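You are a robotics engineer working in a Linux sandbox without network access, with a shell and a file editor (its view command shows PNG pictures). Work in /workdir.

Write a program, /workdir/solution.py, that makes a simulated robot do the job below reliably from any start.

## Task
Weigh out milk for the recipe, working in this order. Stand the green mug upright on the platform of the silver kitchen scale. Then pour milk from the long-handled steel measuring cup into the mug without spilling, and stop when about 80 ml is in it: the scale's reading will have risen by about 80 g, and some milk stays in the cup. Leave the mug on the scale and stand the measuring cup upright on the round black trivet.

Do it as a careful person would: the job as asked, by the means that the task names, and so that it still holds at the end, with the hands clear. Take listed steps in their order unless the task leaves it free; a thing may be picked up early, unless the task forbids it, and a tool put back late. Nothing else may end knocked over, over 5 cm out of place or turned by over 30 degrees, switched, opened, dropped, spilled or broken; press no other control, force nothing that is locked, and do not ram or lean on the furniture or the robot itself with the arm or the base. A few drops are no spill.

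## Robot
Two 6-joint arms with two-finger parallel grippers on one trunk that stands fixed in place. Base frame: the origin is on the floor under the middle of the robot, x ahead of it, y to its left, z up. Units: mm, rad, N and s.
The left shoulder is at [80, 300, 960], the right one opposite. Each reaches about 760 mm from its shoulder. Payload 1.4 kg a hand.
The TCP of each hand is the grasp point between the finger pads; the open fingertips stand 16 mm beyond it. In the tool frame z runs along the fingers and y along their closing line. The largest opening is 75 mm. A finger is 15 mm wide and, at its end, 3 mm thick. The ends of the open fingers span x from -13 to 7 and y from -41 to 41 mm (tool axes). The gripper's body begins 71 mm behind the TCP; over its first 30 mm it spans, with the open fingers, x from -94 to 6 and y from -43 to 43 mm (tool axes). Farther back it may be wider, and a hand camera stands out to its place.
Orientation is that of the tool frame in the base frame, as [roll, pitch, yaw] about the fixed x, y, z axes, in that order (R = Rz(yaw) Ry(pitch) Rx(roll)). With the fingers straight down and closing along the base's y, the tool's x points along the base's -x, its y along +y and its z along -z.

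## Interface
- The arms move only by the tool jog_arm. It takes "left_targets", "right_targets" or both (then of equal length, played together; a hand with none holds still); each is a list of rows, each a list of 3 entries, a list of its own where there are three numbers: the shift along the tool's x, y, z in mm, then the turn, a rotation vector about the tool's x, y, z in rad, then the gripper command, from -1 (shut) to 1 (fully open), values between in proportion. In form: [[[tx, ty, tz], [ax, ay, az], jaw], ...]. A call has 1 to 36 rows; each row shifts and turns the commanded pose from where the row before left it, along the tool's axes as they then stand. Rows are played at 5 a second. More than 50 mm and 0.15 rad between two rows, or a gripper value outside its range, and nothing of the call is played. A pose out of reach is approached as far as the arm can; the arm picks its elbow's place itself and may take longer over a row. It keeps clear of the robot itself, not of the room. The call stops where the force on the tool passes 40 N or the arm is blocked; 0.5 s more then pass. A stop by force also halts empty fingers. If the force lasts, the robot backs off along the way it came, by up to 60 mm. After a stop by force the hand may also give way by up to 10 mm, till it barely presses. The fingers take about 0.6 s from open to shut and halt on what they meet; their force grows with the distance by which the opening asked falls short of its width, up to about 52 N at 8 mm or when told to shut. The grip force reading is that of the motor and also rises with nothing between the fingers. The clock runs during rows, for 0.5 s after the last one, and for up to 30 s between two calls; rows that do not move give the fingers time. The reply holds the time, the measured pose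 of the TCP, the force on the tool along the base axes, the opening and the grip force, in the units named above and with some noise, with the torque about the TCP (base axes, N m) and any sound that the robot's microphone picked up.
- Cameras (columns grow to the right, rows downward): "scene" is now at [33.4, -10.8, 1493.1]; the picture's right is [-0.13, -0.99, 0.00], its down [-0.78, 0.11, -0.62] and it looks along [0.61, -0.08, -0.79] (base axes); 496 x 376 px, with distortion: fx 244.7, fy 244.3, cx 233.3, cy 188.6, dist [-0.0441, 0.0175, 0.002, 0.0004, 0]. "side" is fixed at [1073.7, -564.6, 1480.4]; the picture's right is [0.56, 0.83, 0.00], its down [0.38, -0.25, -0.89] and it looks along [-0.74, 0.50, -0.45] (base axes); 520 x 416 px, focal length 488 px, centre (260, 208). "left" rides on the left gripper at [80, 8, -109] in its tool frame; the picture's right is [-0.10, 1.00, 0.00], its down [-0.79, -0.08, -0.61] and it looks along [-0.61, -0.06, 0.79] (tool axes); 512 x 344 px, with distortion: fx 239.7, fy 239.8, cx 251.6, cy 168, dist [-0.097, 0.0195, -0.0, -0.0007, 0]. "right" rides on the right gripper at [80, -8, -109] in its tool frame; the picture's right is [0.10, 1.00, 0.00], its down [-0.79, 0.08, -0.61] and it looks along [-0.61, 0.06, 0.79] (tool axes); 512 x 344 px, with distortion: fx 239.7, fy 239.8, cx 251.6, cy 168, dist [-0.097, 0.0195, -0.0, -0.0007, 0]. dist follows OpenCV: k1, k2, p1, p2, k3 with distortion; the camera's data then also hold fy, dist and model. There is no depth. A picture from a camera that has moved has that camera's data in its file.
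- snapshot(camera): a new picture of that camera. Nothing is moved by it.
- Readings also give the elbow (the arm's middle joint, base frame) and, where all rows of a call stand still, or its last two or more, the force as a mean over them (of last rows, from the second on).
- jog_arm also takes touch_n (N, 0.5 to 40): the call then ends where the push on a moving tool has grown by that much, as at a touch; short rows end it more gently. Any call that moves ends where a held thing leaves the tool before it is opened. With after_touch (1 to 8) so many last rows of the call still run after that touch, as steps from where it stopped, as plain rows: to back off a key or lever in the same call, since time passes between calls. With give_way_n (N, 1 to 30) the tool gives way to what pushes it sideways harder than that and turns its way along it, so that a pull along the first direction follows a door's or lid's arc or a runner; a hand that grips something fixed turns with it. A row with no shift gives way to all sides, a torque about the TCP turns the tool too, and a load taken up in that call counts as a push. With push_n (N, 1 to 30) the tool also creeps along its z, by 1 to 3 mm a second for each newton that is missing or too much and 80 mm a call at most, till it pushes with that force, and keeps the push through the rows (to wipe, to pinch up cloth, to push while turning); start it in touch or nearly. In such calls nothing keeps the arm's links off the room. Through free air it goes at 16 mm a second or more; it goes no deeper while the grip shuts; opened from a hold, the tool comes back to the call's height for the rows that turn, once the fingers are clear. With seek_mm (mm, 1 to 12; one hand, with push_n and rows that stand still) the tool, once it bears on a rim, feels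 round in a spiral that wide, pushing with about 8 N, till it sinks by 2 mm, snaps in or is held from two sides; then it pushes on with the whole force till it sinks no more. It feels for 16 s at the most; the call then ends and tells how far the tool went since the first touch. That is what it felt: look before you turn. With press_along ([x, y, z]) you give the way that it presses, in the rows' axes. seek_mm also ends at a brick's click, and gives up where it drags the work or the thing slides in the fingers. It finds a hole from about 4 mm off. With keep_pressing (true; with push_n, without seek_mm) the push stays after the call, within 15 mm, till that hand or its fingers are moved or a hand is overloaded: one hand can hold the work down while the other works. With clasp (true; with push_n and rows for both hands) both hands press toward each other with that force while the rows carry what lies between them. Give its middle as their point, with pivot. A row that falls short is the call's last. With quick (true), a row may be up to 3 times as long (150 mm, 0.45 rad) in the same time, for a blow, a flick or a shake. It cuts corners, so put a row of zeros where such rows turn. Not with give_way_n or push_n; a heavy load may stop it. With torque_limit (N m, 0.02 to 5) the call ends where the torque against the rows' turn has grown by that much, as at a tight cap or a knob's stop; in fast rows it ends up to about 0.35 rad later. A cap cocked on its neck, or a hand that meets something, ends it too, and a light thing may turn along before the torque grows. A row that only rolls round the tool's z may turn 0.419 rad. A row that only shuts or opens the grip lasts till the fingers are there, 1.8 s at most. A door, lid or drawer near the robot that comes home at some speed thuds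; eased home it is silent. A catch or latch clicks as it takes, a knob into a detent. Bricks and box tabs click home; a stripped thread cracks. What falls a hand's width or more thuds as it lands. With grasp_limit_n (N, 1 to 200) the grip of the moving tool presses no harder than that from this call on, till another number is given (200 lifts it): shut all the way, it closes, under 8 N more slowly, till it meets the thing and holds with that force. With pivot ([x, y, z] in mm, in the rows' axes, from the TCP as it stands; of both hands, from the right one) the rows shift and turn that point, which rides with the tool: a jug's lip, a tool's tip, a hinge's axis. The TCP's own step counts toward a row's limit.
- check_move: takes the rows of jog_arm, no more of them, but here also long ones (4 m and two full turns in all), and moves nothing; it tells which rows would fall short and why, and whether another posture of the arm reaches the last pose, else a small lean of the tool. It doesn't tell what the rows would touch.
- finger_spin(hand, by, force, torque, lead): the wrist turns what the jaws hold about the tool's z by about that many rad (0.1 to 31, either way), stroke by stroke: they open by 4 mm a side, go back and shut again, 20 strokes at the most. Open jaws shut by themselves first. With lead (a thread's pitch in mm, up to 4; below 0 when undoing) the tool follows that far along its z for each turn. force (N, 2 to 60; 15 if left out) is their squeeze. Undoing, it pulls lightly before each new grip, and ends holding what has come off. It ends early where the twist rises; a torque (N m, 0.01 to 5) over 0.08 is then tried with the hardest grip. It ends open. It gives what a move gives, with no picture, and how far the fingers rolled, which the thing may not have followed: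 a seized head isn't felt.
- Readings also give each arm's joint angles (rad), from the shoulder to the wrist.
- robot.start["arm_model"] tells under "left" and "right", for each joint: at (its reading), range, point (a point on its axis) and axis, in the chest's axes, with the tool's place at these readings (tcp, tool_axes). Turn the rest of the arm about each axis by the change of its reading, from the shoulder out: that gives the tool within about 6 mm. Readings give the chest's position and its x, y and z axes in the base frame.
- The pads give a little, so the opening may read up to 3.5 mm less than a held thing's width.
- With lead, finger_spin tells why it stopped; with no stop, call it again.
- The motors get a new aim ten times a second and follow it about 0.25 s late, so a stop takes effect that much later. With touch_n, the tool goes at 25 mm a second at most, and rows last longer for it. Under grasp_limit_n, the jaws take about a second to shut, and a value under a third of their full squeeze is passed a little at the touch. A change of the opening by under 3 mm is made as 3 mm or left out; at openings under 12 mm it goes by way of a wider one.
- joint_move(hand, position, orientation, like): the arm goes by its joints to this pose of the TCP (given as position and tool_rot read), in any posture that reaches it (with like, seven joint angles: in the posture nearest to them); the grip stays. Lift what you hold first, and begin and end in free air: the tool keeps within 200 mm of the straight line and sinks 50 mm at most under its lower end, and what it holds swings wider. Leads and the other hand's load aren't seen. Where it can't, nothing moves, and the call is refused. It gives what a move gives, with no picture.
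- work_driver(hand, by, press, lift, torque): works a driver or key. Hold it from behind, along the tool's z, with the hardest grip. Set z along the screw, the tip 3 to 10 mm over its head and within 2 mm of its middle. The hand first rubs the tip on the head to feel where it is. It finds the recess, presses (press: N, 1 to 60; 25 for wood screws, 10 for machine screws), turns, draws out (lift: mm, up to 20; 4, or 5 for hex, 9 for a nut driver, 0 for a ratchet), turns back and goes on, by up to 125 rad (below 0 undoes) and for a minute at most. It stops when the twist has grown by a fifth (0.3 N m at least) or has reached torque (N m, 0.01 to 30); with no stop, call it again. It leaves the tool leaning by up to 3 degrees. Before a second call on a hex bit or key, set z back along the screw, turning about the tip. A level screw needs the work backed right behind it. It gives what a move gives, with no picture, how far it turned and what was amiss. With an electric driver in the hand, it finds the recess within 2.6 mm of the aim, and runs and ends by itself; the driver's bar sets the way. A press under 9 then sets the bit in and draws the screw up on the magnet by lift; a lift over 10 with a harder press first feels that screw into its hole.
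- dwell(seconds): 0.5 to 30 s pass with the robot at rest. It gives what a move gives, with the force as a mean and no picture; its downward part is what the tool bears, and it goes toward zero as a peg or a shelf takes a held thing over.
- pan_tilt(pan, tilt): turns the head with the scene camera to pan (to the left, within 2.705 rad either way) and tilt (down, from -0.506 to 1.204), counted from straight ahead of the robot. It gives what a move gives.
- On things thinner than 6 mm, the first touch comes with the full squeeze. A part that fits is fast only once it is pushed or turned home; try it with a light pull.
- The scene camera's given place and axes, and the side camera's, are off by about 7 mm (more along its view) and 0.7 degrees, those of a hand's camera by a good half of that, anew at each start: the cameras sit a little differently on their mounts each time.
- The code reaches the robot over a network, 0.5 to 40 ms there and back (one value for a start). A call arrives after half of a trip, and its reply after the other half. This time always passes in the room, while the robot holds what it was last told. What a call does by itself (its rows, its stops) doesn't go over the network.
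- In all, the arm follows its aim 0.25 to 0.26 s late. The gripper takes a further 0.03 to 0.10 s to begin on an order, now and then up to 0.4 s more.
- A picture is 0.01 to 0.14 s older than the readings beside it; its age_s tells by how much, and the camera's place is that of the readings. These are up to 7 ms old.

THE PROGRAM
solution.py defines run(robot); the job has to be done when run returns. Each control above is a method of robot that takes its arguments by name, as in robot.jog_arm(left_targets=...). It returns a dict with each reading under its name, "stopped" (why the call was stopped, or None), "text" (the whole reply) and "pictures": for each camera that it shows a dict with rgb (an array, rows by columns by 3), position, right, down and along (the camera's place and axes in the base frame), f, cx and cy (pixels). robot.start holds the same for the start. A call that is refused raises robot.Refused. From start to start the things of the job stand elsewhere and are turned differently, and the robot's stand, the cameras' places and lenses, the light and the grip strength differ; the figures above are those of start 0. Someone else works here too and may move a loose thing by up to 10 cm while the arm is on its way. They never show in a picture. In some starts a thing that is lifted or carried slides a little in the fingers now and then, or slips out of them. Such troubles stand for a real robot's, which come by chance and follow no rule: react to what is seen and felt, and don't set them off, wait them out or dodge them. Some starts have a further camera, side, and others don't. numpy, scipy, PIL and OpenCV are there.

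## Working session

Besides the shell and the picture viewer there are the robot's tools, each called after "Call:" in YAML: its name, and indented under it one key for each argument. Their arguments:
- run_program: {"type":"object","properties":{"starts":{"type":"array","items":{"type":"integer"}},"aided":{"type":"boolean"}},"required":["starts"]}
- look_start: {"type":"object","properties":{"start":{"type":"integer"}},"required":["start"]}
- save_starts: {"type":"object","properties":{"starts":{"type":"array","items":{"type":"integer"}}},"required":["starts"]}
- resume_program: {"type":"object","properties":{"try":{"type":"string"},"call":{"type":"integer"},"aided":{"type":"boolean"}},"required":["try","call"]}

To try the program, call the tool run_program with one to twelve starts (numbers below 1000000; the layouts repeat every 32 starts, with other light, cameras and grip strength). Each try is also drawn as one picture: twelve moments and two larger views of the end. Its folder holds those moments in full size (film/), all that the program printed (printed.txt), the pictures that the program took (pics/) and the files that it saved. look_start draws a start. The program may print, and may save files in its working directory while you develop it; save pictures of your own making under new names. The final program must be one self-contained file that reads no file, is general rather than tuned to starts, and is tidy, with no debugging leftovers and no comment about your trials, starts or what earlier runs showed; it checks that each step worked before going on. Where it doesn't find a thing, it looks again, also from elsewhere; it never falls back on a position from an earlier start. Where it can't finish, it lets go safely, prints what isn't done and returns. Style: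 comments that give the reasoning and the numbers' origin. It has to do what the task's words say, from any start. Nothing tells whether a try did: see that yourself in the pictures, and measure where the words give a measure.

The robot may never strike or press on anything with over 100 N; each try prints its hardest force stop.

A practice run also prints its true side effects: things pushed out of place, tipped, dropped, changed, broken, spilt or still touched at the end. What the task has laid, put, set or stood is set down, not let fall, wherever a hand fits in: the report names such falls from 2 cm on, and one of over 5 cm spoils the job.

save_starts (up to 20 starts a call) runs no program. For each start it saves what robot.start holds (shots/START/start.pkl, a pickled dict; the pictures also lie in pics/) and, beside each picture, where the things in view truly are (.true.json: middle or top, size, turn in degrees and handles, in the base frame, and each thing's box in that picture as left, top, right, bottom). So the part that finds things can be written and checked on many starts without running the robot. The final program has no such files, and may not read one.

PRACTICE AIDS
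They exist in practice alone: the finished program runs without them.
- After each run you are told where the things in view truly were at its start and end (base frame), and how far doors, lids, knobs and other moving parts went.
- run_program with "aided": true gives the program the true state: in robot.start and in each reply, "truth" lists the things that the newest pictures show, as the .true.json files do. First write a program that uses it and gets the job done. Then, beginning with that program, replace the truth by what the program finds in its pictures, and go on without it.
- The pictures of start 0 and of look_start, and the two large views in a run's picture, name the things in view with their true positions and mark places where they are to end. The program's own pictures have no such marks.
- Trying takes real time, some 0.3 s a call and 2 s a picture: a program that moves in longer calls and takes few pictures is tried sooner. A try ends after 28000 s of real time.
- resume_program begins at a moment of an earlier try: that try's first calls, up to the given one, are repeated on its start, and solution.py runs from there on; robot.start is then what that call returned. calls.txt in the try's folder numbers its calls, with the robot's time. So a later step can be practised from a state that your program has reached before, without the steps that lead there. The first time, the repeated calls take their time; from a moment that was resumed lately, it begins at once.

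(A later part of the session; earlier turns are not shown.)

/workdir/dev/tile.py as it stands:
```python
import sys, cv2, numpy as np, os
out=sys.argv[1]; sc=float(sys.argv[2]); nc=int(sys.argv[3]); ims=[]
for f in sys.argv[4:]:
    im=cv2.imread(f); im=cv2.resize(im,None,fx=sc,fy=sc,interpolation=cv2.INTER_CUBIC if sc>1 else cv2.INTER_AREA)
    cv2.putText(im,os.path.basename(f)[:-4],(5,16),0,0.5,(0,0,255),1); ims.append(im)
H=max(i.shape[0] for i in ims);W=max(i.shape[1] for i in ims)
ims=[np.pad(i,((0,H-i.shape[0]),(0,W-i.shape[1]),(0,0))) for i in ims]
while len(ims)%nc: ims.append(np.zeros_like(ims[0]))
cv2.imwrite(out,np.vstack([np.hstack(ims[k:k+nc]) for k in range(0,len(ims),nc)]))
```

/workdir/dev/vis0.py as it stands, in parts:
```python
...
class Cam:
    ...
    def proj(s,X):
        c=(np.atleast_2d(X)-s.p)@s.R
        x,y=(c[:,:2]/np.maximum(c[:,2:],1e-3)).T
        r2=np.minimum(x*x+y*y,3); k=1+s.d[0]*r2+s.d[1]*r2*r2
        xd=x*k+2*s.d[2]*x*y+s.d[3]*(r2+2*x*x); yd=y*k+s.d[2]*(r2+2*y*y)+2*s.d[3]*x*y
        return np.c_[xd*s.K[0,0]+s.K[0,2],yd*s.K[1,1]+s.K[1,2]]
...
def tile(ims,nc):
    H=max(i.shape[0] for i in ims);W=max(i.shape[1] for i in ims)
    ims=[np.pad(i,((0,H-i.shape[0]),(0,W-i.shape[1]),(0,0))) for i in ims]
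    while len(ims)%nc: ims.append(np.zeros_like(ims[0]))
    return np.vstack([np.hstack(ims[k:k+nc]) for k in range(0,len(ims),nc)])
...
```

View /workdir/dev/a.png

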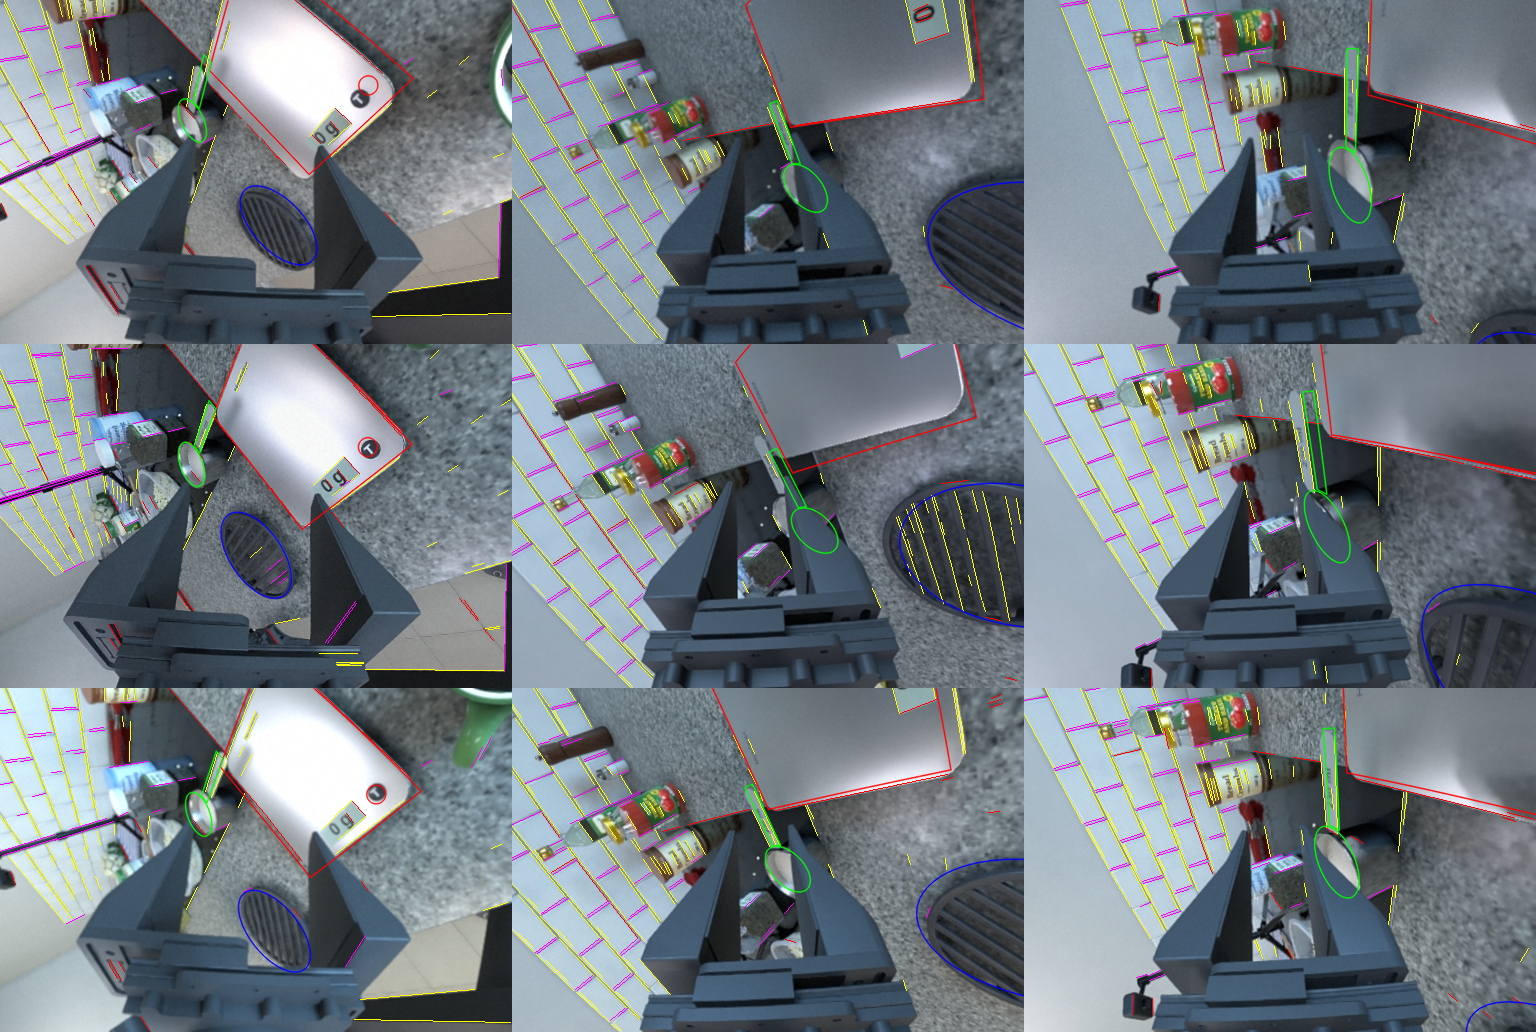

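```bash
cd /workdir; cat > dev/base2.py <<'E'
import numpy as np, pickle, cv2
from scipy.spatial.transform import Rotation as Rot
np.set_printoptions(precision=2,suppress=True,linewidth=200)
def rotv(v): return Rot.from_rotvec(v).as_matrix()
def logr(R): return Rot.from_matrix(R).as_rotvec()
def tool(yaw,tilt,roll):
    return rotv([0,0,np.radians(yaw)])@rotv([0,-np.radians(tilt),0])@np.diag([-1.,1,-1])@rotv([0,0,np.radians(roll)])
LOG=[]
def dump(): pickle.dump(LOG,open('log.pkl','wb'))
IDX=[0,1,3,4,5,6]
class Hand:
    def __init__(s,robot,start,name):
        s.robot=robot; s.name=name
        m=start['arm_model'][name]; chest=np.array(start['chest position'])
        s.at=np.array(m['at'])[IDX]; s.axis=np.array(m['axis'])[IDX]; s.axis/=np.linalg.norm(s.axis,axis=1)[:,None]
        s.point=np.array(m['point'])[IDX]+chest; s.range=np.array(m['range'])[IDX]
        s.tcp=np.array(m['tcp'])+chest; s.R0=Rot.from_matrix(np.array(m['tool_axes']).T).as_matrix()
        s.read(start); s.cp,s.cR=s.p,s.R; s.jaw=1.
    def read(s,r):
        n=s.name; s.r=r
        s.p=np.array(r[n+'_position']); s.R=Rot.from_euler('xyz',r[n+'_tool_rot']).as_matrix(); s.q=np.array(r[n+'_joint angles'])[IDX]
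        s.gap=r[n+'_finger_gap']; s.F=np.array(r[n+'_ft_force'])
    def fk(s,q,full=False):
        R=np.eye(3); t=np.zeros(3); ax=[];pt=[]
        for i in range(6):
            ax.append(R@s.axis[i]); pt.append(R@s.point[i]+t)
            Ri=rotv(s.axis[i]*(q[i]-s.at[i]))
            t=t+R@(s.point[i]-Ri@s.point[i]); R=R@Ri
        p=R@s.tcp+t; Rt=R@s.R0
        if full: return p,Rt,np.array(ax),np.array(pt)
        return p,Rt
    def ik1(s,p,R,q,it=60):
        q=np.array(q,float)
        for _ in range(it):
            pp,RR,ax,pt=s.fk(q,True)
            e=np.r_[p-pp,200*logr(R@RR.T)]
            if np.linalg.norm(e)<0.05: break
            J=np.vstack([np.cross(ax,pp-pt).T,200*ax.T])
            dq=np.linalg.solve(J.T@J+25*np.eye(6),J.T@e)
            dq*=min(1,0.3/np.abs(dq).max())
            q=np.clip(q+dq,s.range[:,0],s.range[:,1])
        return q,np.linalg.norm(e)
    def ik(s,p,R):
        a=s.ik1(p,R,s.q)
        if a[1]<1: return a
        return s.ik1(p,R,[0,0.4,1.5,0.5,1.57,0])
    def play(s,poses,**kw):
        for k in range(0,len(poses),36):
            rows=[]
            for p,R in poses[k:k+36]:
                rows.append([(s.cR.T@(p-s.cp)).tolist(),logr(s.cR.T@R).tolist(),s.jaw]); s.cp,s.cR=p,R
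            qa=s.q; r=s.robot.jog_arm(**{s.name+'_targets':rows},**kw); s.read(r)
            LOG.append(('move',s.name,s.ik1(s.cp,s.cR,s.q)[0],s.q,qa,r))
            if r['stopped'] or 'out of reach' in r['text']:
                print('STOP',s.name,r['stopped'],[l for l in r['text'].split('\n') if 'reach' in l],s.p-s.cp,s.F); s.cp,s.cR=s.p,s.R; return False
        return True
    def grip(s,gap,**kw):
        s.jaw=float(np.clip(gap/37.5-1,-1,1)); return s.play([(s.cp,s.cR)],**kw)
    def line(s,p,R=None,mm=20,rad=0.07,**kw):
        p=np.array(p,float); R=s.cR if R is None else R
        w=logr(R@s.cR.T); n=int(np.ceil(1.57*max(np.linalg.norm(p-s.cp)/mm,np.linalg.norm(w)/rad,0.1)))
        u=(1-np.cos(np.pi*np.arange(1,n+1)/n))/2
        return s.play([(s.cp+(p-s.cp)*a,rotv(w*a)@s.cR) for a in u],**kw)
    def swing(s,p,R):
        p=np.array(p,float); q1,e=s.ik(p,R)
        if e>1: print('IK FAIL',s.name,p,e,q1); return False
        q0=s.ik1(s.cp,s.cR,s.q)[0]
        P=[s.fk(q0+(q1-q0)*a) for a in np.linspace(0,1,21)]
        n=int(np.ceil(20*max(max(np.linalg.norm(a[0]-b[0])/35,np.linalg.norm(logr(a[1].T@b[1]))/0.11) for a,b in zip(P,P[1:]))))+1
        return s.play([s.fk(q0+(q1-q0)*i/n) for i in range(1,n+1)])
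    def trim(s,p,R,n=4,tol=1.5):
        for i in range(n+1):
            e=np.array(p)-s.p; w=logr(R@s.R.T)
            print('   trim',e,np.degrees(w))
            if i==n or (np.linalg.norm(e)<tol and np.linalg.norm(w)<0.01): break
            s.line(s.cp+e,rotv(w)@s.cR,mm=6)
    def look(s,tag,cam=None):
        r=s.robot.snapshot(camera=cam or s.name); LOG.append(('pic',tag,r,{h.name:h.r for h in HANDS})); return r
HANDS=[]
def setup(robot):
    r=robot.start; LOG.append(('start',r))
    HANDS[:]=[Hand(robot,r,'left'),Hand(robot,r,'right')]
    return HANDS
E
cat dev/base2.py > solution.py; cat >> solution.py <<'E'
def run(robot):
    L,R=setup(robot)
    T={t['name']:t for t in robot.start['truth']}
    S=np.array(T['kitchen scale pan']['top'])*[1,1,0]
    M=np.array(T['mug']['centre'])*[1,1,0]
    R.swing([300,-400,1150],tool(0,40,0))
    R.swing(S+[-40,10,1080],tool(25,45,-90)); R.look('scale')
    R.swing(S+[-80,40,1100],tool(10,40,-70)); R.look('scale')
    R.swing(M+[0,60,1100],tool(0,45,-90)); R.look('mug')
    R.swing(M+[-60,0,1060],tool(0,45,0)); R.look('mug')
    R.swing([300,-400,1150],tool(0,40,0))
    L.swing([330,300,1150],tool(0,40,0))
    L.swing(S+[60,190,1080],tool(-15,50,-90)); L.look('cup')
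    L.swing(S+[75,170,1030],tool(-15,55,-90)); L.look('cup')
    L.swing(S+[75,170,1000],tool(-15,70,-90)); L.trim(S+[75,170,1000],tool(-15,70,-90)); L.look('cup')
    L.swing(S+[0,170,1100],tool(-15,70,-90))
    L.swing([470,-20,1200],tool(-80,90,0)); L.grip(26)
    R.swing([330,-250,1200],tool(30,90,90))
    R.swing([380,-10,1240],tool(30,90,90)); R.look('grip')
    L.swing([470,-20,1240],tool(-80,90,-90)); R.look('grip')
    dump()
E
```

```text
(no output)
```

Call:
run_program:
  starts: [7]
  aided: true

```text
start 7: the program ran to its end; ended at 45 s after 28 calls; force stops 0; side effects: none; picture: runs/005_start7/film.png
truly, at the start (base frame, mm): mug middle [565.0, -266.0, 947.0], turned 16.0 degrees; kitchen scale pan top [588.0, -50.0, 918.0], turned -90.0 degrees; measuring cup middle [659.0, 73.0, 926.0], turned -90.0 degrees; trivet top [436.0, 242.0, 918.0], turned 163.0 degrees; trivet middle [436.0, 242.0, 909.0], turned 163.0 degrees; crumb tub middle [722.0, 375.0, 926.0], turned -73.0 degrees
truly, at the end (base frame, mm): mug middle [565.0, -266.0, 947.0], turned 16.0 degrees; kitchen scale pan top [588.0, -50.0, 918.0], turned -90.0 degrees; measuring cup middle [659.0, 73.0, 926.0], turned -88.0 degrees; trivet top [436.0, 242.0, 918.0], turned 163.0 degrees; kitchen scale tare button middle [484.0, -105.0, 919.0], slid to -0.0 (shut 0.0, open 2.0); kitchen scale middle [570.0, -50.0, 909.0], turned -90.0 degrees; trivet middle [436.0, 242.0, 909.0], turned 163.0 degrees
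truly, parts that move: kitchen scale tare button slides from 0 (shut) to 2 (open) mm: -0 at the start, -0 to -0 on the way, -0 at the end; top right drawer unit drawer slides from 0 (shut) to 475 (open) mm: 0 at the start, 0 to 0 on the way, 0 at the end; second right drawer unit drawer slides from 0 (shut) to 475 (open) mm: 0 at the start, 0 to 0 on the way, 0 at the end
IK FAIL right [ 508.  -10. 1100.] 10.380004454399888 [ 0.74  0.98  0.03  1.5   1.92 -0.78]
   trim [-3.8 -2.2 -5.4] [ 0.06  1.1  -0.26]
   trim [-3.  -1.9 -5. ] [ 0.25  1.41 -0.26]
   trim [-2.6 -1.7 -4.5] [ 0.2   1.18 -0.26]
   trim [-1.8 -0.7 -4.3] [-0.03  0.77 -0.61]
   trim [-1.4 -0.6 -3.7] [ 0.08  0.74 -0.49]
```

```bash
cd /workdir; P=runs/005_start7/pics; F=$(ls $P/*.png | grep -v 000_); python3 dev/tile.py dev/a.png 1.5 2 $F
```

```text
(no output)
```

View /workdir/dev/a.png

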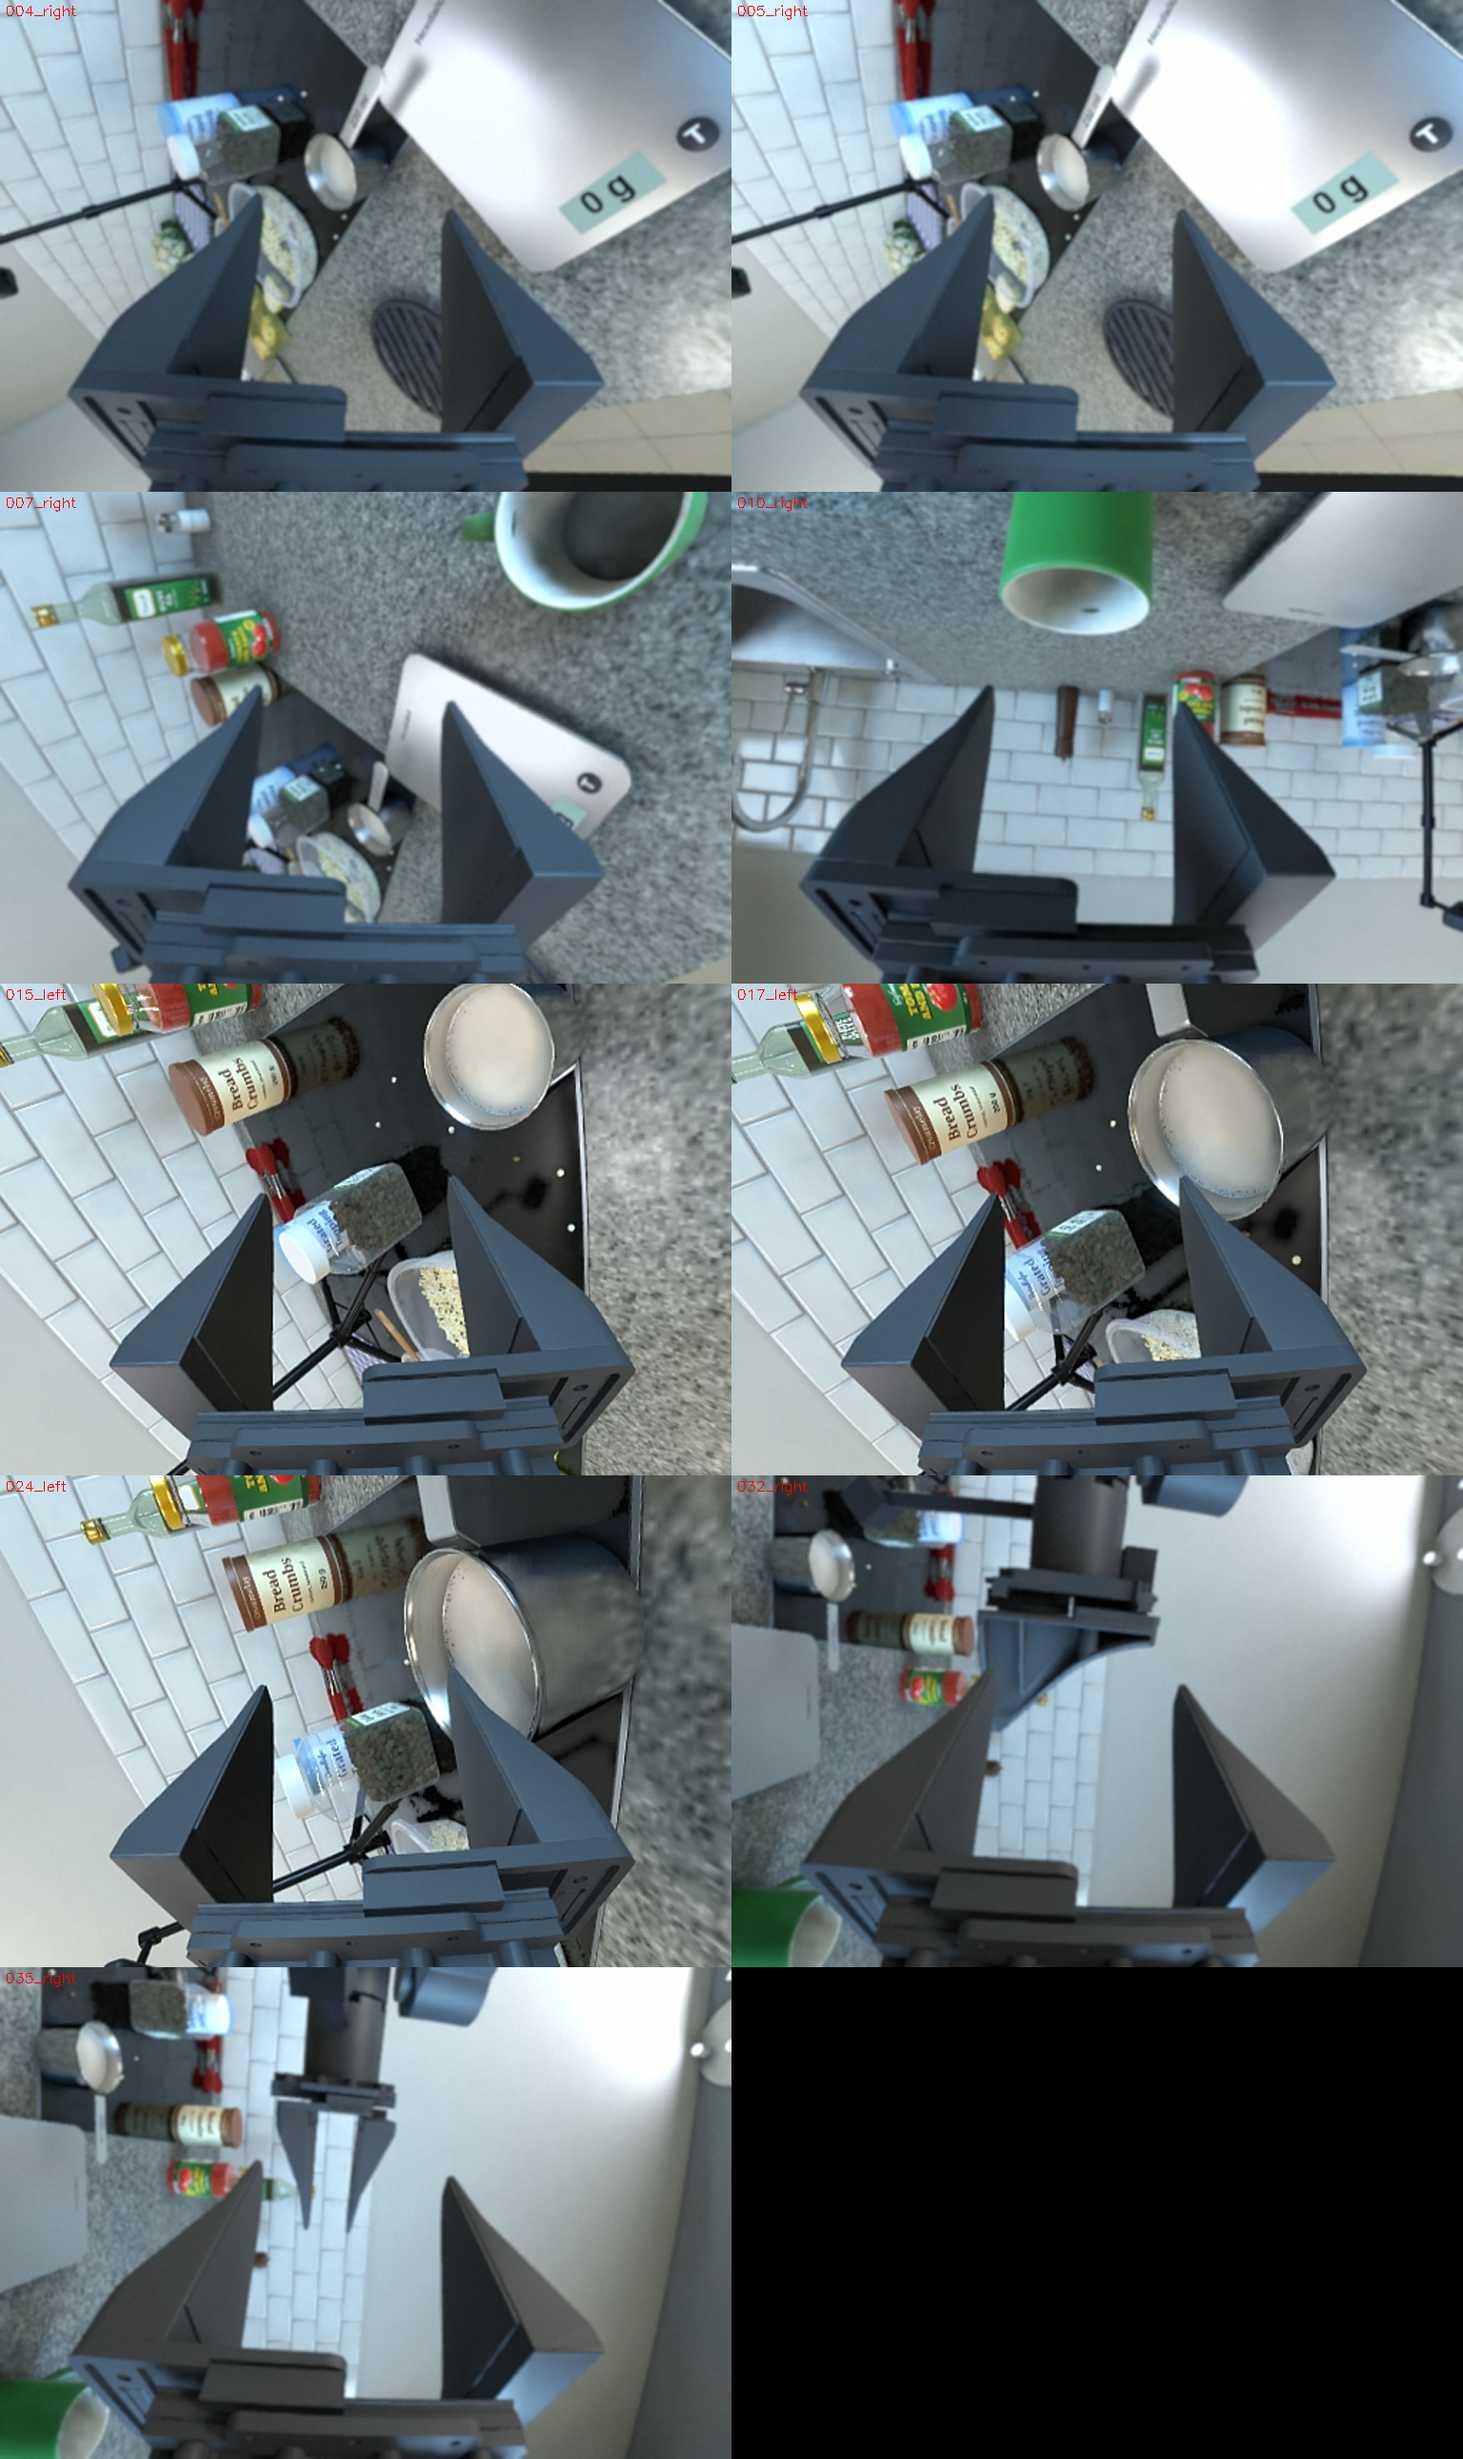

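```bash
cd /workdir; cat >> dev/vis0.py <<'E'
def rectify(cam,o,ex,ey,xr,yr,ppm):
    xs=np.arange(xr[0],xr[1],1/ppm); ys=np.arange(yr[0],yr[1],1/ppm)
    X=np.array(o)+xs[None,:,None]*np.array(ex)+ys[:,None,None]*np.array(ey)
    uv=cam.proj(X.reshape(-1,3)).reshape(len(ys),len(xs),2).astype(np.float32)
    return cv2.remap(cam.rgb,uv[...,0],uv[...,1],cv2.INTER_CUBIC)
def grid(im,xr,yr,ppm,step=10):
    im=im[:,:,::-1].copy(); ov=im.copy()
    for x in range(int(np.ceil(xr[0]/step))*step,int(xr[1]),step):
        u=int((x-xr[0])*ppm); cv2.line(ov,(u,0),(u,im.shape[0]),(0,0,255) if x==0 else (0,255,255),1)
    for y in range(int(np.ceil(yr[0]/step))*step,int(yr[1]),step):
        v=int((y-yr[0])*ppm); cv2.line(ov,(0,v),(im.shape[1],v),(0,0,255) if y==0 else (0,255,255),1)
    im=cv2.addWeighted(im,0.75,ov,0.25,0)
    for x in range(int(np.ceil(xr[0]/step/2))*step*2,int(xr[1]),step*2): cv2.putText(im,str(x),(int((x-xr[0])*ppm),10),0,0.35,(0,0,255))
    for y in range(int(np.ceil(yr[0]/step/2))*step*2,int(yr[1]),step*2): cv2.putText(im,str(y),(0,int((y-yr[0])*ppm)),0,0.35,(0,0,255))
    return im
E
cat > dev/t3.py <<'E'
exec(open('dev/vis0.py').read())
L=pickle.load(open('runs/005_start7/log.pkl','rb'))
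P=[l for l in L if l[0]=='pic']
ims=[]
for k,(ax,off) in zip((7,8),((0,1),(1,0))):
    _,tag,r,H=P[k]; cam=Cam(r['pictures']['right']); 
    cam.rgb=np.clip(255*(cam.rgb/255.)**0.6,0,255).astype(np.uint8)
    p=np.array(H['left']['left_position']); R=Rot.from_euler('xyz',H['left']['left_tool_rot']).as_matrix()
    print(R.T@(cam.p-p))
    o=p+R[:,off]*np.sign((R.T@(cam.p-p))[off])*(13 if k==7 else 5)
    xr=(-140,110) if k==7 else (-90,90); yr=(-170,40)
    ims.append(grid(rectify(cam,o,R[:,ax],R[:,2],xr,yr,3.5),xr,yr,3.5))
cv2.imwrite('dev/a.png',tile(ims,2))
for l in L:
    if l[0]=='move': print(l[1][0],np.degrees(l[2]-l[3]),np.sign(np.round(l[3]-l[4],2)))
E
python3 dev/t3.py
```

```text
[ -26.1  -218.28  -63.22]
[215.81  12.66 -65.55]
r [ 0.46  0.04 -0.27 -0.58 -0.12  0.67] [ 1. -1. -1. -1. -1.  1.]
r [-0.03  0.4  -0.02 -0.6   0.05 -0.4 ] [ 1.  1. -1. -1.  1. -1.]
r [-0.4  -1.1   1.04 -0.11  0.02  0.05] [-1. -1.  1.  1.  1.  1.]
r [-0.37 -0.72  0.43 -0.31 -0.66  0.45] [-1. -1.  1. -1. -1.  1.]
r [ 0.17 -0.31 -0.48  0.55 -0.11 -0.25] [-1. -1. -1.  1. -1. -1.]
l [-0.11 -0.41 -0.48 -0.29  0.11  0.  ] [ 0. -1. -1. -1. -1.  0.]
l [ 0.38  0.89 -1.   -0.19  0.05  0.31] [ 1.  1. -1. -1. -1.  1.]
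l [ 0.39 -0.37 -0.56  0.38  0.43  0.25] [ 1.  1.  1. -1.  1.  1.]
l [ 0.26 -0.18  0.58  0.66 -0.18  0.11] [ 0. -1.  1. -1.  0.  1.]
l [ 0.39 -0.25  0.69  1.98 -0.25  0.09] [ 0.  0.  1. -1.  0.  0.]
l [ 0.61 -0.24  0.66  3.31 -0.31  0.12] [0. 0. 0. 0. 0. 0.]
l [ 0.55 -0.12  0.76  3.77 -0.93  0.14] [0. 0. 0. 1. 1. 0.]
l [ 0.46  0.07  0.86  4.24 -1.42  0.04] [0. 0. 0. 0. 0. 0.]
l [ 0.34 -0.61  0.23  0.83  0.29  0.17] [ 1. -1.  1.  1.  1.  1.]
l [ 0.29  0.45 -0.7   0.34 -0.08 -0.79] [ 1.  1. -1. -1. -1. -1.]
l [ 0.28  0.45 -0.58  0.34 -0.08 -0.79] [0. 0. 0. 0. 0. 0.]
r [ 0.39 -0.22  0.61 -0.86 -0.11  0.29] [ 1. -1.  1. -1. -1.  1.]
r [ 0.02  0.02 -0.41 -0.59  0.21 -0.81] [ 1.  1. -1. -1.  1.  1.]
l [-0.19  0.67 -0.21  0.15 -0.5   0.11] [-1.  1. -1.  1. -1.  1.]
```

View /workdir/dev/a.png

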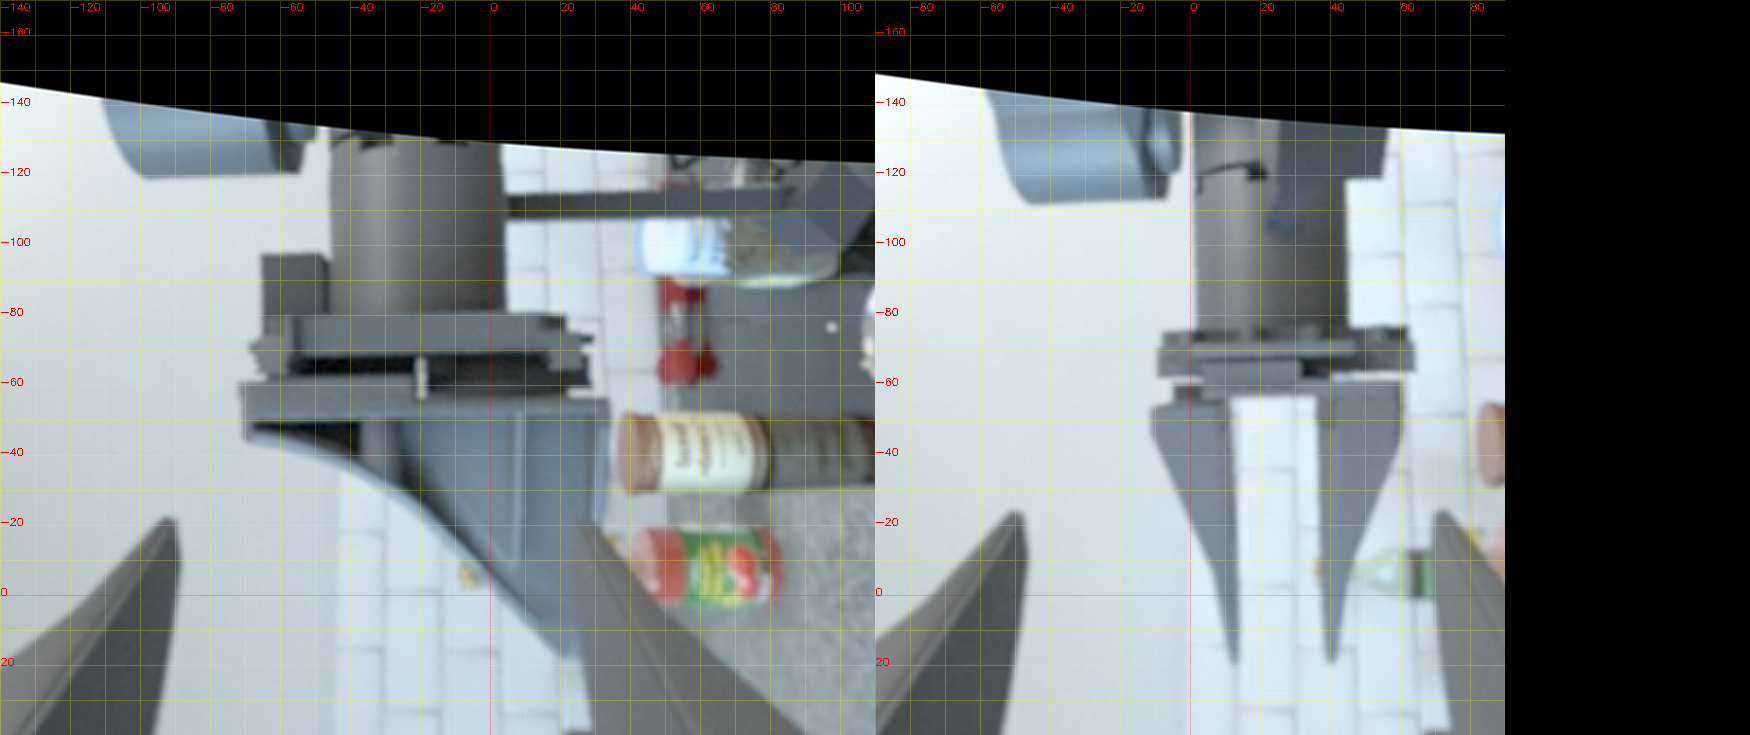

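```bash
cd /workdir; cat dev/base2.py > solution.py; cat >> solution.py <<'E'
def run(robot):
    L,R=setup(robot)
    T={t['name']:t for t in robot.start['truth']}
    S=np.array(T['kitchen scale pan']['top'])*[1,1,0]
    C=S+[71,166.5,950]
    L.line(L.p+[-30,0,0])
    L.line([L.p[0],L.p[1],1030])
    L.swing([350,250,1130],tool(-10,50,0)); L.grip(26)
    psi=-35; f=np.array([np.cos(np.radians(psi)),np.sin(np.radians(psi)),0]); G=C+[0,-64,0]
    for back,up,phi in ((70,90,30),(60,50,22),(45,28,18)):
        L.swing(G-back*f+[0,0,up],tool(psi,90-phi,90)); L.look('cup')
    dump()
E
```

```text
(no output)
```

Call:
run_program:
  starts: [0,3,5,12,20,30]
  aided: true

```text
start 0: the program ran to its end; ended at 12 s after 10 calls; force stops 0; side effects: none; picture: runs/006_start0/film.png
truly, at the start (base frame, mm): mug middle [422.0, -239.0, 947.0], turned -71.0 degrees; kitchen scale pan top [588.0, -50.0, 918.0], turned -90.0 degrees; measuring cup middle [659.0, 73.0, 926.0], turned -90.0 degrees; trivet top [430.0, 196.0, 918.0], turned 146.0 degrees; trivet middle [430.0, 196.0, 909.0], turned 146.0 degrees; crumb tub middle [722.0, 375.0, 926.0], turned -73.0 degrees; kitchen scale tare button middle [484.0, -105.0, 919.0], slid to -0.0 (shut 0.0, open 2.0)
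truly, at the end (base frame, mm): mug middle [422.0, -239.0, 947.0], turned -71.0 degrees; kitchen scale pan top [588.0, -50.0, 918.0], turned -90.0 degrees; measuring cup middle [659.0, 73.0, 926.0], turned -90.0 degrees; trivet top [430.0, 196.0, 918.0], turned 146.0 degrees; kitchen scale middle [570.0, -50.0, 909.0], turned -90.0 degrees; trivet middle [430.0, 196.0, 909.0], turned 146.0 degrees; kitchen scale tare button middle [484.0, -105.0, 919.0], slid to -0.0 (shut 0.0, open 2.0); herb jar middle [834.0, 243.0, 967.0], turned 11.0 degrees; herb jar lid middle [834.0, 243.0, 1028.0], turned 11.0 degrees; crumb tub middle [722.0, 375.0, 926.0], turned -73.0 degrees; top right drawer unit drawer middle [559.0, -200.0, 781.0], slid to 0.0 (shut 0.0, open 475.0); topping canister lid middle [927.0, 279.0, 1011.0], turned -70.0 degrees; grated topping canister middle [927.0, 279.0, 956.0], turned -70.0 degrees; jar of pasta sauce middle [970.0, -40.0, 979.0], turned -80.0 degrees; lid middle [970.0, -40.0, 1054.0], turned -80.0 degrees; breadcrumb canister lid middle [1000.0, 70.0, 1019.0], turned -100.0 degrees
truly, parts that move: kitchen scale tare button slides from 0 (shut) to 2 (open) mm: -0 at the start, -0 to -0 on the way, -0 at the end; top right drawer unit drawer slides from 0 (shut) to 475 (open) mm: 0 at the start, 0 to 0 on the way, 0 at the end

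start 3: the program ran to its end; ended at 14 s after 10 calls; force stops 0; side effects: cup is still touched; picture: runs/006_start3/film.png
truly, at the start (base frame, mm): mug middle [595.0, -231.0, 947.0], turned 131.0 degrees; kitchen scale pan top [638.0, -50.0, 918.0], turned -90.0 degrees; measuring cup middle [709.0, 73.0, 926.0], turned -90.0 degrees; trivet top [525.0, 183.0, 918.0], turned -85.0 degrees; trivet middle [525.0, 183.0, 909.0], turned -85.0 degrees; kitchen scale tare button middle [534.0, -105.0, 919.0], slid to -0.0 (shut 0.0, open 2.0); top right drawer unit drawer middle [609.0, -200.0, 781.0], slid to 0.0 (shut 0.0, open 475.0); right base cupboard door middle [409.0, 201.0, 511.0], turned to 0.0 degrees (shut 0.0, open 108.0); kitchen scale middle [620.0, -50.0, 909.0], turned -90.0 degrees; second right drawer unit drawer middle [609.0, -200.0, 637.0], slid to 0.0 (shut 0.0, open 475.0)
truly, at the end (base frame, mm): mug middle [595.0, -231.0, 947.0], turned 131.0 degrees; kitchen scale pan top [638.0, -50.0, 918.0], turned -90.0 degrees; measuring cup middle [709.0, 73.0, 926.0], turned -90.0 degrees; trivet top [525.0, 183.0, 918.0], turned -85.0 degrees; kitchen scale middle [620.0, -50.0, 909.0], turned -90.0 degrees; trivet middle [525.0, 183.0, 909.0], turned -85.0 degrees; kitchen scale tare button middle [534.0, -105.0, 919.0], slid to -0.0 (shut 0.0, open 2.0); herb jar middle [884.0, 243.0, 967.0], turned 11.0 degrees; herb jar lid middle [884.0, 243.0, 1028.0], turned 11.0 degrees; crumb tub middle [772.0, 375.0, 926.0], turned -73.0 degrees; top right drawer unit drawer middle [609.0, -200.0, 781.0], slid to 0.0 (shut 0.0, open 475.0); grated topping canister middle [977.0, 279.0, 956.0], turned -70.0 degrees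; topping canister lid middle [977.0, 279.0, 1011.0], turned -70.0 degrees; jar of pasta sauce middle [1020.0, -40.0, 979.0], turned -80.0 degrees; breadcrumb canister middle [1050.0, 70.0, 960.0], turned -100.0 degrees; lid middle [1020.0, -40.0, 1054.0], turned -80.0 degrees
truly, parts that move: kitchen scale tare button slides from 0 (shut) to 2 (open) mm: -0 at the start, -0 to -0 on the way, -0 at the end; top right drawer unit drawer slides from 0 (shut) to 475 (open) mm: 0 at the start, 0 to 0 on the way, 0 at the end; right base cupboard door turns from 0 (shut) to 108 (open) degrees: 0 at the start, 0 to 0 on the way, 0 at the end; second right drawer unit drawer slides from 0 (shut) to 475 (open) mm: 0 at the start, 0 to 0 on the way, 0 at the end

start 5: the program ran to its end; ended at 12 s after 10 calls; force stops 0; side effects: none; picture: runs/006_start5/film.png
truly, at the start (base frame, mm): mug middle [481.0, -274.0, 947.0], turned 118.0 degrees; kitchen scale pan top [588.0, -100.0, 918.0], turned -90.0 degrees; measuring cup middle [659.0, 23.0, 926.0], turned -90.0 degrees; trivet top [423.0, 159.0, 918.0], turned -39.0 degrees; trivet middle [423.0, 159.0, 909.0], turned -39.0 degrees; kitchen scale tare button middle [484.0, -155.0, 919.0], slid to -0.0 (shut 0.0, open 2.0); crumb tub middle [722.0, 325.0, 926.0], turned -73.0 degrees
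truly, at the end (base frame, mm): mug middle [481.0, -274.0, 947.0], turned 118.0 degrees; kitchen scale pan top [588.0, -100.0, 918.0], turned -90.0 degrees; measuring cup middle [660.0, 22.0, 926.0], turned -89.0 degrees; trivet top [423.0, 159.0, 918.0], turned -39.0 degrees; kitchen scale middle [570.0, -100.0, 909.0], turned -90.0 degrees; kitchen scale tare button middle [484.0, -155.0, 919.0], slid to -0.0 (shut 0.0, open 2.0); trivet middle [423.0, 159.0, 909.0], turned -39.0 degrees; herb jar middle [834.0, 193.0, 967.0], turned 11.0 degrees; herb jar lid middle [834.0, 193.0, 1028.0], turned 11.0 degrees; crumb tub middle [722.0, 325.0, 926.0], turned -73.0 degrees; top right drawer unit drawer middle [559.0, -250.0, 781.0], slid to 0.0 (shut 0.0, open 475.0); grated topping canister middle [927.0, 229.0, 956.0], turned -70.0 degrees; topping canister lid middle [927.0, 229.0, 1011.0], turned -70.0 degrees; jar of pasta sauce middle [970.0, -90.0, 979.0], turned -80.0 degrees; breadcrumb canister middle [1000.0, 20.0, 960.0], turned -100.0 degrees; lid middle [970.0, -90.0, 1054.0], turned -80.0 degrees
truly, parts that move: kitchen scale tare button slides from 0 (shut) to 2 (open) mm: -0 at the start, -0 to -0 on the way, -0 at the end; top right drawer unit drawer slides from 0 (shut) to 475 (open) mm: 0 at the start, 0 to 0 on the way, 0 at the end

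start 12: the program ran to its end; ended at 14 s after 10 calls; force stops 0; side effects: none; picture: runs/006_start12/film.png
truly, at the start (base frame, mm): mug middle [578.0, -277.0, 947.0], turned -81.0 degrees; kitchen scale pan top [638.0, -100.0, 918.0], turned -90.0 degrees; measuring cup middle [709.0, 23.0, 926.0], turned -90.0 degrees; trivet top [496.0, 103.0, 918.0], turned 90.0 degrees; kitchen scale tare button middle [534.0, -155.0, 919.0], slid to -0.0 (shut 0.0, open 2.0); trivet middle [496.0, 103.0, 909.0], turned 90.0 degrees; top right drawer unit drawer middle [609.0, -250.0, 781.0], slid to 0.0 (shut 0.0, open 475.0); kitchen scale middle [620.0, -100.0, 909.0], turned -90.0 degrees; second right drawer unit drawer middle [609.0, -250.0, 637.0], slid to 0.0 (shut 0.0, open 475.0); right base cupboard door middle [409.0, 151.0, 511.0], turned to 0.0 degrees (shut 0.0, open 108.0)
truly, at the end (base frame, mm): mug middle [578.0, -277.0, 947.0], turned -81.0 degrees; kitchen scale pan top [638.0, -100.0, 918.0], turned -90.0 degrees; measuring cup middle [709.0, 23.0, 926.0], turned -90.0 degrees; trivet top [496.0, 103.0, 918.0], turned 90.0 degrees; kitchen scale middle [620.0, -100.0, 909.0], turned -90.0 degrees; trivet middle [496.0, 103.0, 909.0], turned 90.0 degrees; kitchen scale tare button middle [534.0, -155.0, 919.0], slid to -0.0 (shut 0.0, open 2.0); herb jar middle [884.0, 193.0, 967.0], turned 11.0 degrees; herb jar lid middle [884.0, 193.0, 1028.0], turned 11.0 degrees; crumb tub middle [772.0, 325.0, 926.0], turned -73.0 degrees; top right drawer unit drawer middle [609.0, -250.0, 781.0], slid to 0.0 (shut 0.0, open 475.0); topping canister lid middle [977.0, 229.0, 1011.0], turned -70.0 degrees; grated topping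 canister middle [977.0, 229.0, 956.0], turned -70.0 degrees; jar of pasta sauce middle [1020.0, -90.0, 979.0], turned -80.0 degrees; lid middle [1020.0, -90.0, 1054.0], turned -80.0 degrees; breadcrumb canister lid middle [1050.0, 20.0, 1019.0], turned -100.0 degrees
truly, parts that move: kitchen scale tare button slides from 0 (shut) to 2 (open) mm: -0 at the start, -0 to -0 on the way, -0 at the end; top right drawer unit drawer slides from 0 (shut) to 475 (open) mm: 0 at the start, 0 to 0 on the way, 0 at the end; second right drawer unit drawer slides from 0 (shut) to 475 (open) mm: 0 at the start, 0 to 0 on the way, 0 at the end; right base cupboard door turns from 0 (shut) to 108 (open) degrees: 0 at the start, 0 to 0 on the way, 0 at the end

start 20: the program ran to its end; ended at 12 s after 10 calls; force stops 0; side effects: none; picture: runs/006_start20/film.png
truly, at the start (base frame, mm): mug middle [535.0, -193.0, 947.0], turned 177.0 degrees; kitchen scale pan top [588.0, -50.0, 918.0], turned -90.0 degrees; measuring cup middle [659.0, 73.0, 926.0], turned -90.0 degrees; trivet top [473.0, 152.0, 918.0], turned 175.0 degrees; trivet middle [473.0, 152.0, 909.0], turned 175.0 degrees; crumb tub middle [722.0, 375.0, 926.0], turned -73.0 degrees; kitchen scale tare button middle [484.0, -105.0, 919.0], slid to -0.0 (shut 0.0, open 2.0)
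truly, at the end (base frame, mm): mug middle [535.0, -193.0, 947.0], turned 177.0 degrees; kitchen scale pan top [588.0, -50.0, 918.0], turned -90.0 degrees; measuring cup middle [659.0, 73.0, 926.0], turned -90.0 degrees; trivet top [473.0, 152.0, 918.0], turned 175.0 degrees; kitchen scale middle [570.0, -50.0, 909.0], turned -90.0 degrees; trivet middle [473.0, 152.0, 909.0], turned 175.0 degrees; kitchen scale tare button middle [484.0, -105.0, 919.0], slid to -0.0 (shut 0.0, open 2.0); herb jar lid middle [834.0, 243.0, 1028.0], turned 11.0 degrees; herb jar middle [834.0, 243.0, 967.0], turned 11.0 degrees; crumb tub middle [722.0, 375.0, 926.0], turned -73.0 degrees; top right drawer unit drawer middle [559.0, -200.0, 781.0], slid to 0.0 (shut 0.0, open 475.0); topping canister lid middle [927.0, 279.0, 1011.0], turned -70.0 degrees; grated topping canister middle [927.0, 279.0, 956.0], turned -70.0 degrees; jar of pasta sauce middle [970.0, -40.0, 979.0], turned -80.0 degrees; lid middle [970.0, -40.0, 1054.0], turned -80.0 degrees; breadcrumb canister lid middle [1000.0, 70.0, 1019.0], turned -100.0 degrees
truly, parts that move: kitchen scale tare button slides from 0 (shut) to 2 (open) mm: -0 at the start, -0 to -0 on the way, -0 at the end; top right drawer unit drawer slides from 0 (shut) to 475 (open) mm: 0 at the start, 0 to 0 on the way, 0 at the end

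start 30: the program ran to its end; ended at 12 s after 10 calls; force stops 0; side effects: cup is still touched; picture: runs/006_start30/film.png
truly, at the start (base frame, mm): mug middle [562.0, -93.0, 947.0], turned 42.0 degrees; kitchen scale pan top [588.0, 150.0, 918.0], turned -90.0 degrees; measuring cup middle [659.0, 273.0, 926.0], turned -90.0 degrees; trivet top [444.0, 355.0, 918.0], turned 97.0 degrees; trivet middle [444.0, 355.0, 909.0], turned 97.0 degrees; top right drawer unit drawer middle [559.0, 0.0, 781.0], slid to 0.0 (shut 0.0, open 475.0); kitchen scale tare button middle [484.0, 95.0, 919.0], slid to -0.0 (shut 0.0, open 2.0); second right drawer unit drawer middle [559.0, 0.0, 637.0], slid to 0.0 (shut 0.0, open 475.0)
truly, at the end (base frame, mm): mug middle [562.0, -93.0, 947.0], turned 42.0 degrees; kitchen scale pan top [588.0, 150.0, 918.0], turned -90.0 degrees; measuring cup middle [660.0, 273.0, 926.0], turned -89.0 degrees; trivet top [444.0, 355.0, 918.0], turned 97.0 degrees; kitchen scale middle [570.0, 150.0, 909.0], turned -90.0 degrees; trivet middle [444.0, 355.0, 909.0], turned 97.0 degrees; kitchen scale tare button middle [484.0, 95.0, 919.0], slid to -0.0 (shut 0.0, open 2.0); herb jar middle [834.0, 443.0, 967.0], turned 11.0 degrees; herb jar lid middle [834.0, 443.0, 1028.0], turned 11.0 degrees; crumb tub middle [722.0, 575.0, 926.0], turned -73.0 degrees; top right drawer unit drawer middle [559.0, 0.0, 781.0], slid to 0.0 (shut 0.0, open 475.0); grated topping canister middle [927.0, 479.0, 956.0], turned -70.0 degrees; topping canister lid middle [927.0, 479.0, 1011.0], turned -70.0 degrees; jar of pasta sauce middle [970.0, 160.0, 979.0], turned -80.0 degrees; breadcrumb canister middle [1000.0,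 270.0, 960.0], turned -100.0 degrees; lid middle [970.0, 160.0, 1054.0], turned -80.0 degrees
truly, parts that move: top right drawer unit drawer slides from 0 (shut) to 475 (open) mm: 0 at the start, 0 to 0 on the way, 0 at the end; kitchen scale tare button slides from 0 (shut) to 2 (open) mm: -0 at the start, -0 to -0 on the way, -0 at the end; second right drawer unit drawer slides from 0 (shut) to 475 (open) mm: 0 at the start, 0 to 0 on the way, 0 at the end
```

```bash
cd /workdir; F=""; for s in 0 3 5 12 20 30; do F="$F $(ls runs/006_start$s/pics/*.png | grep -v 000_)"; done; python3 dev/tile.py dev/a.png 1 3 $F
```

```text
(no output)
```

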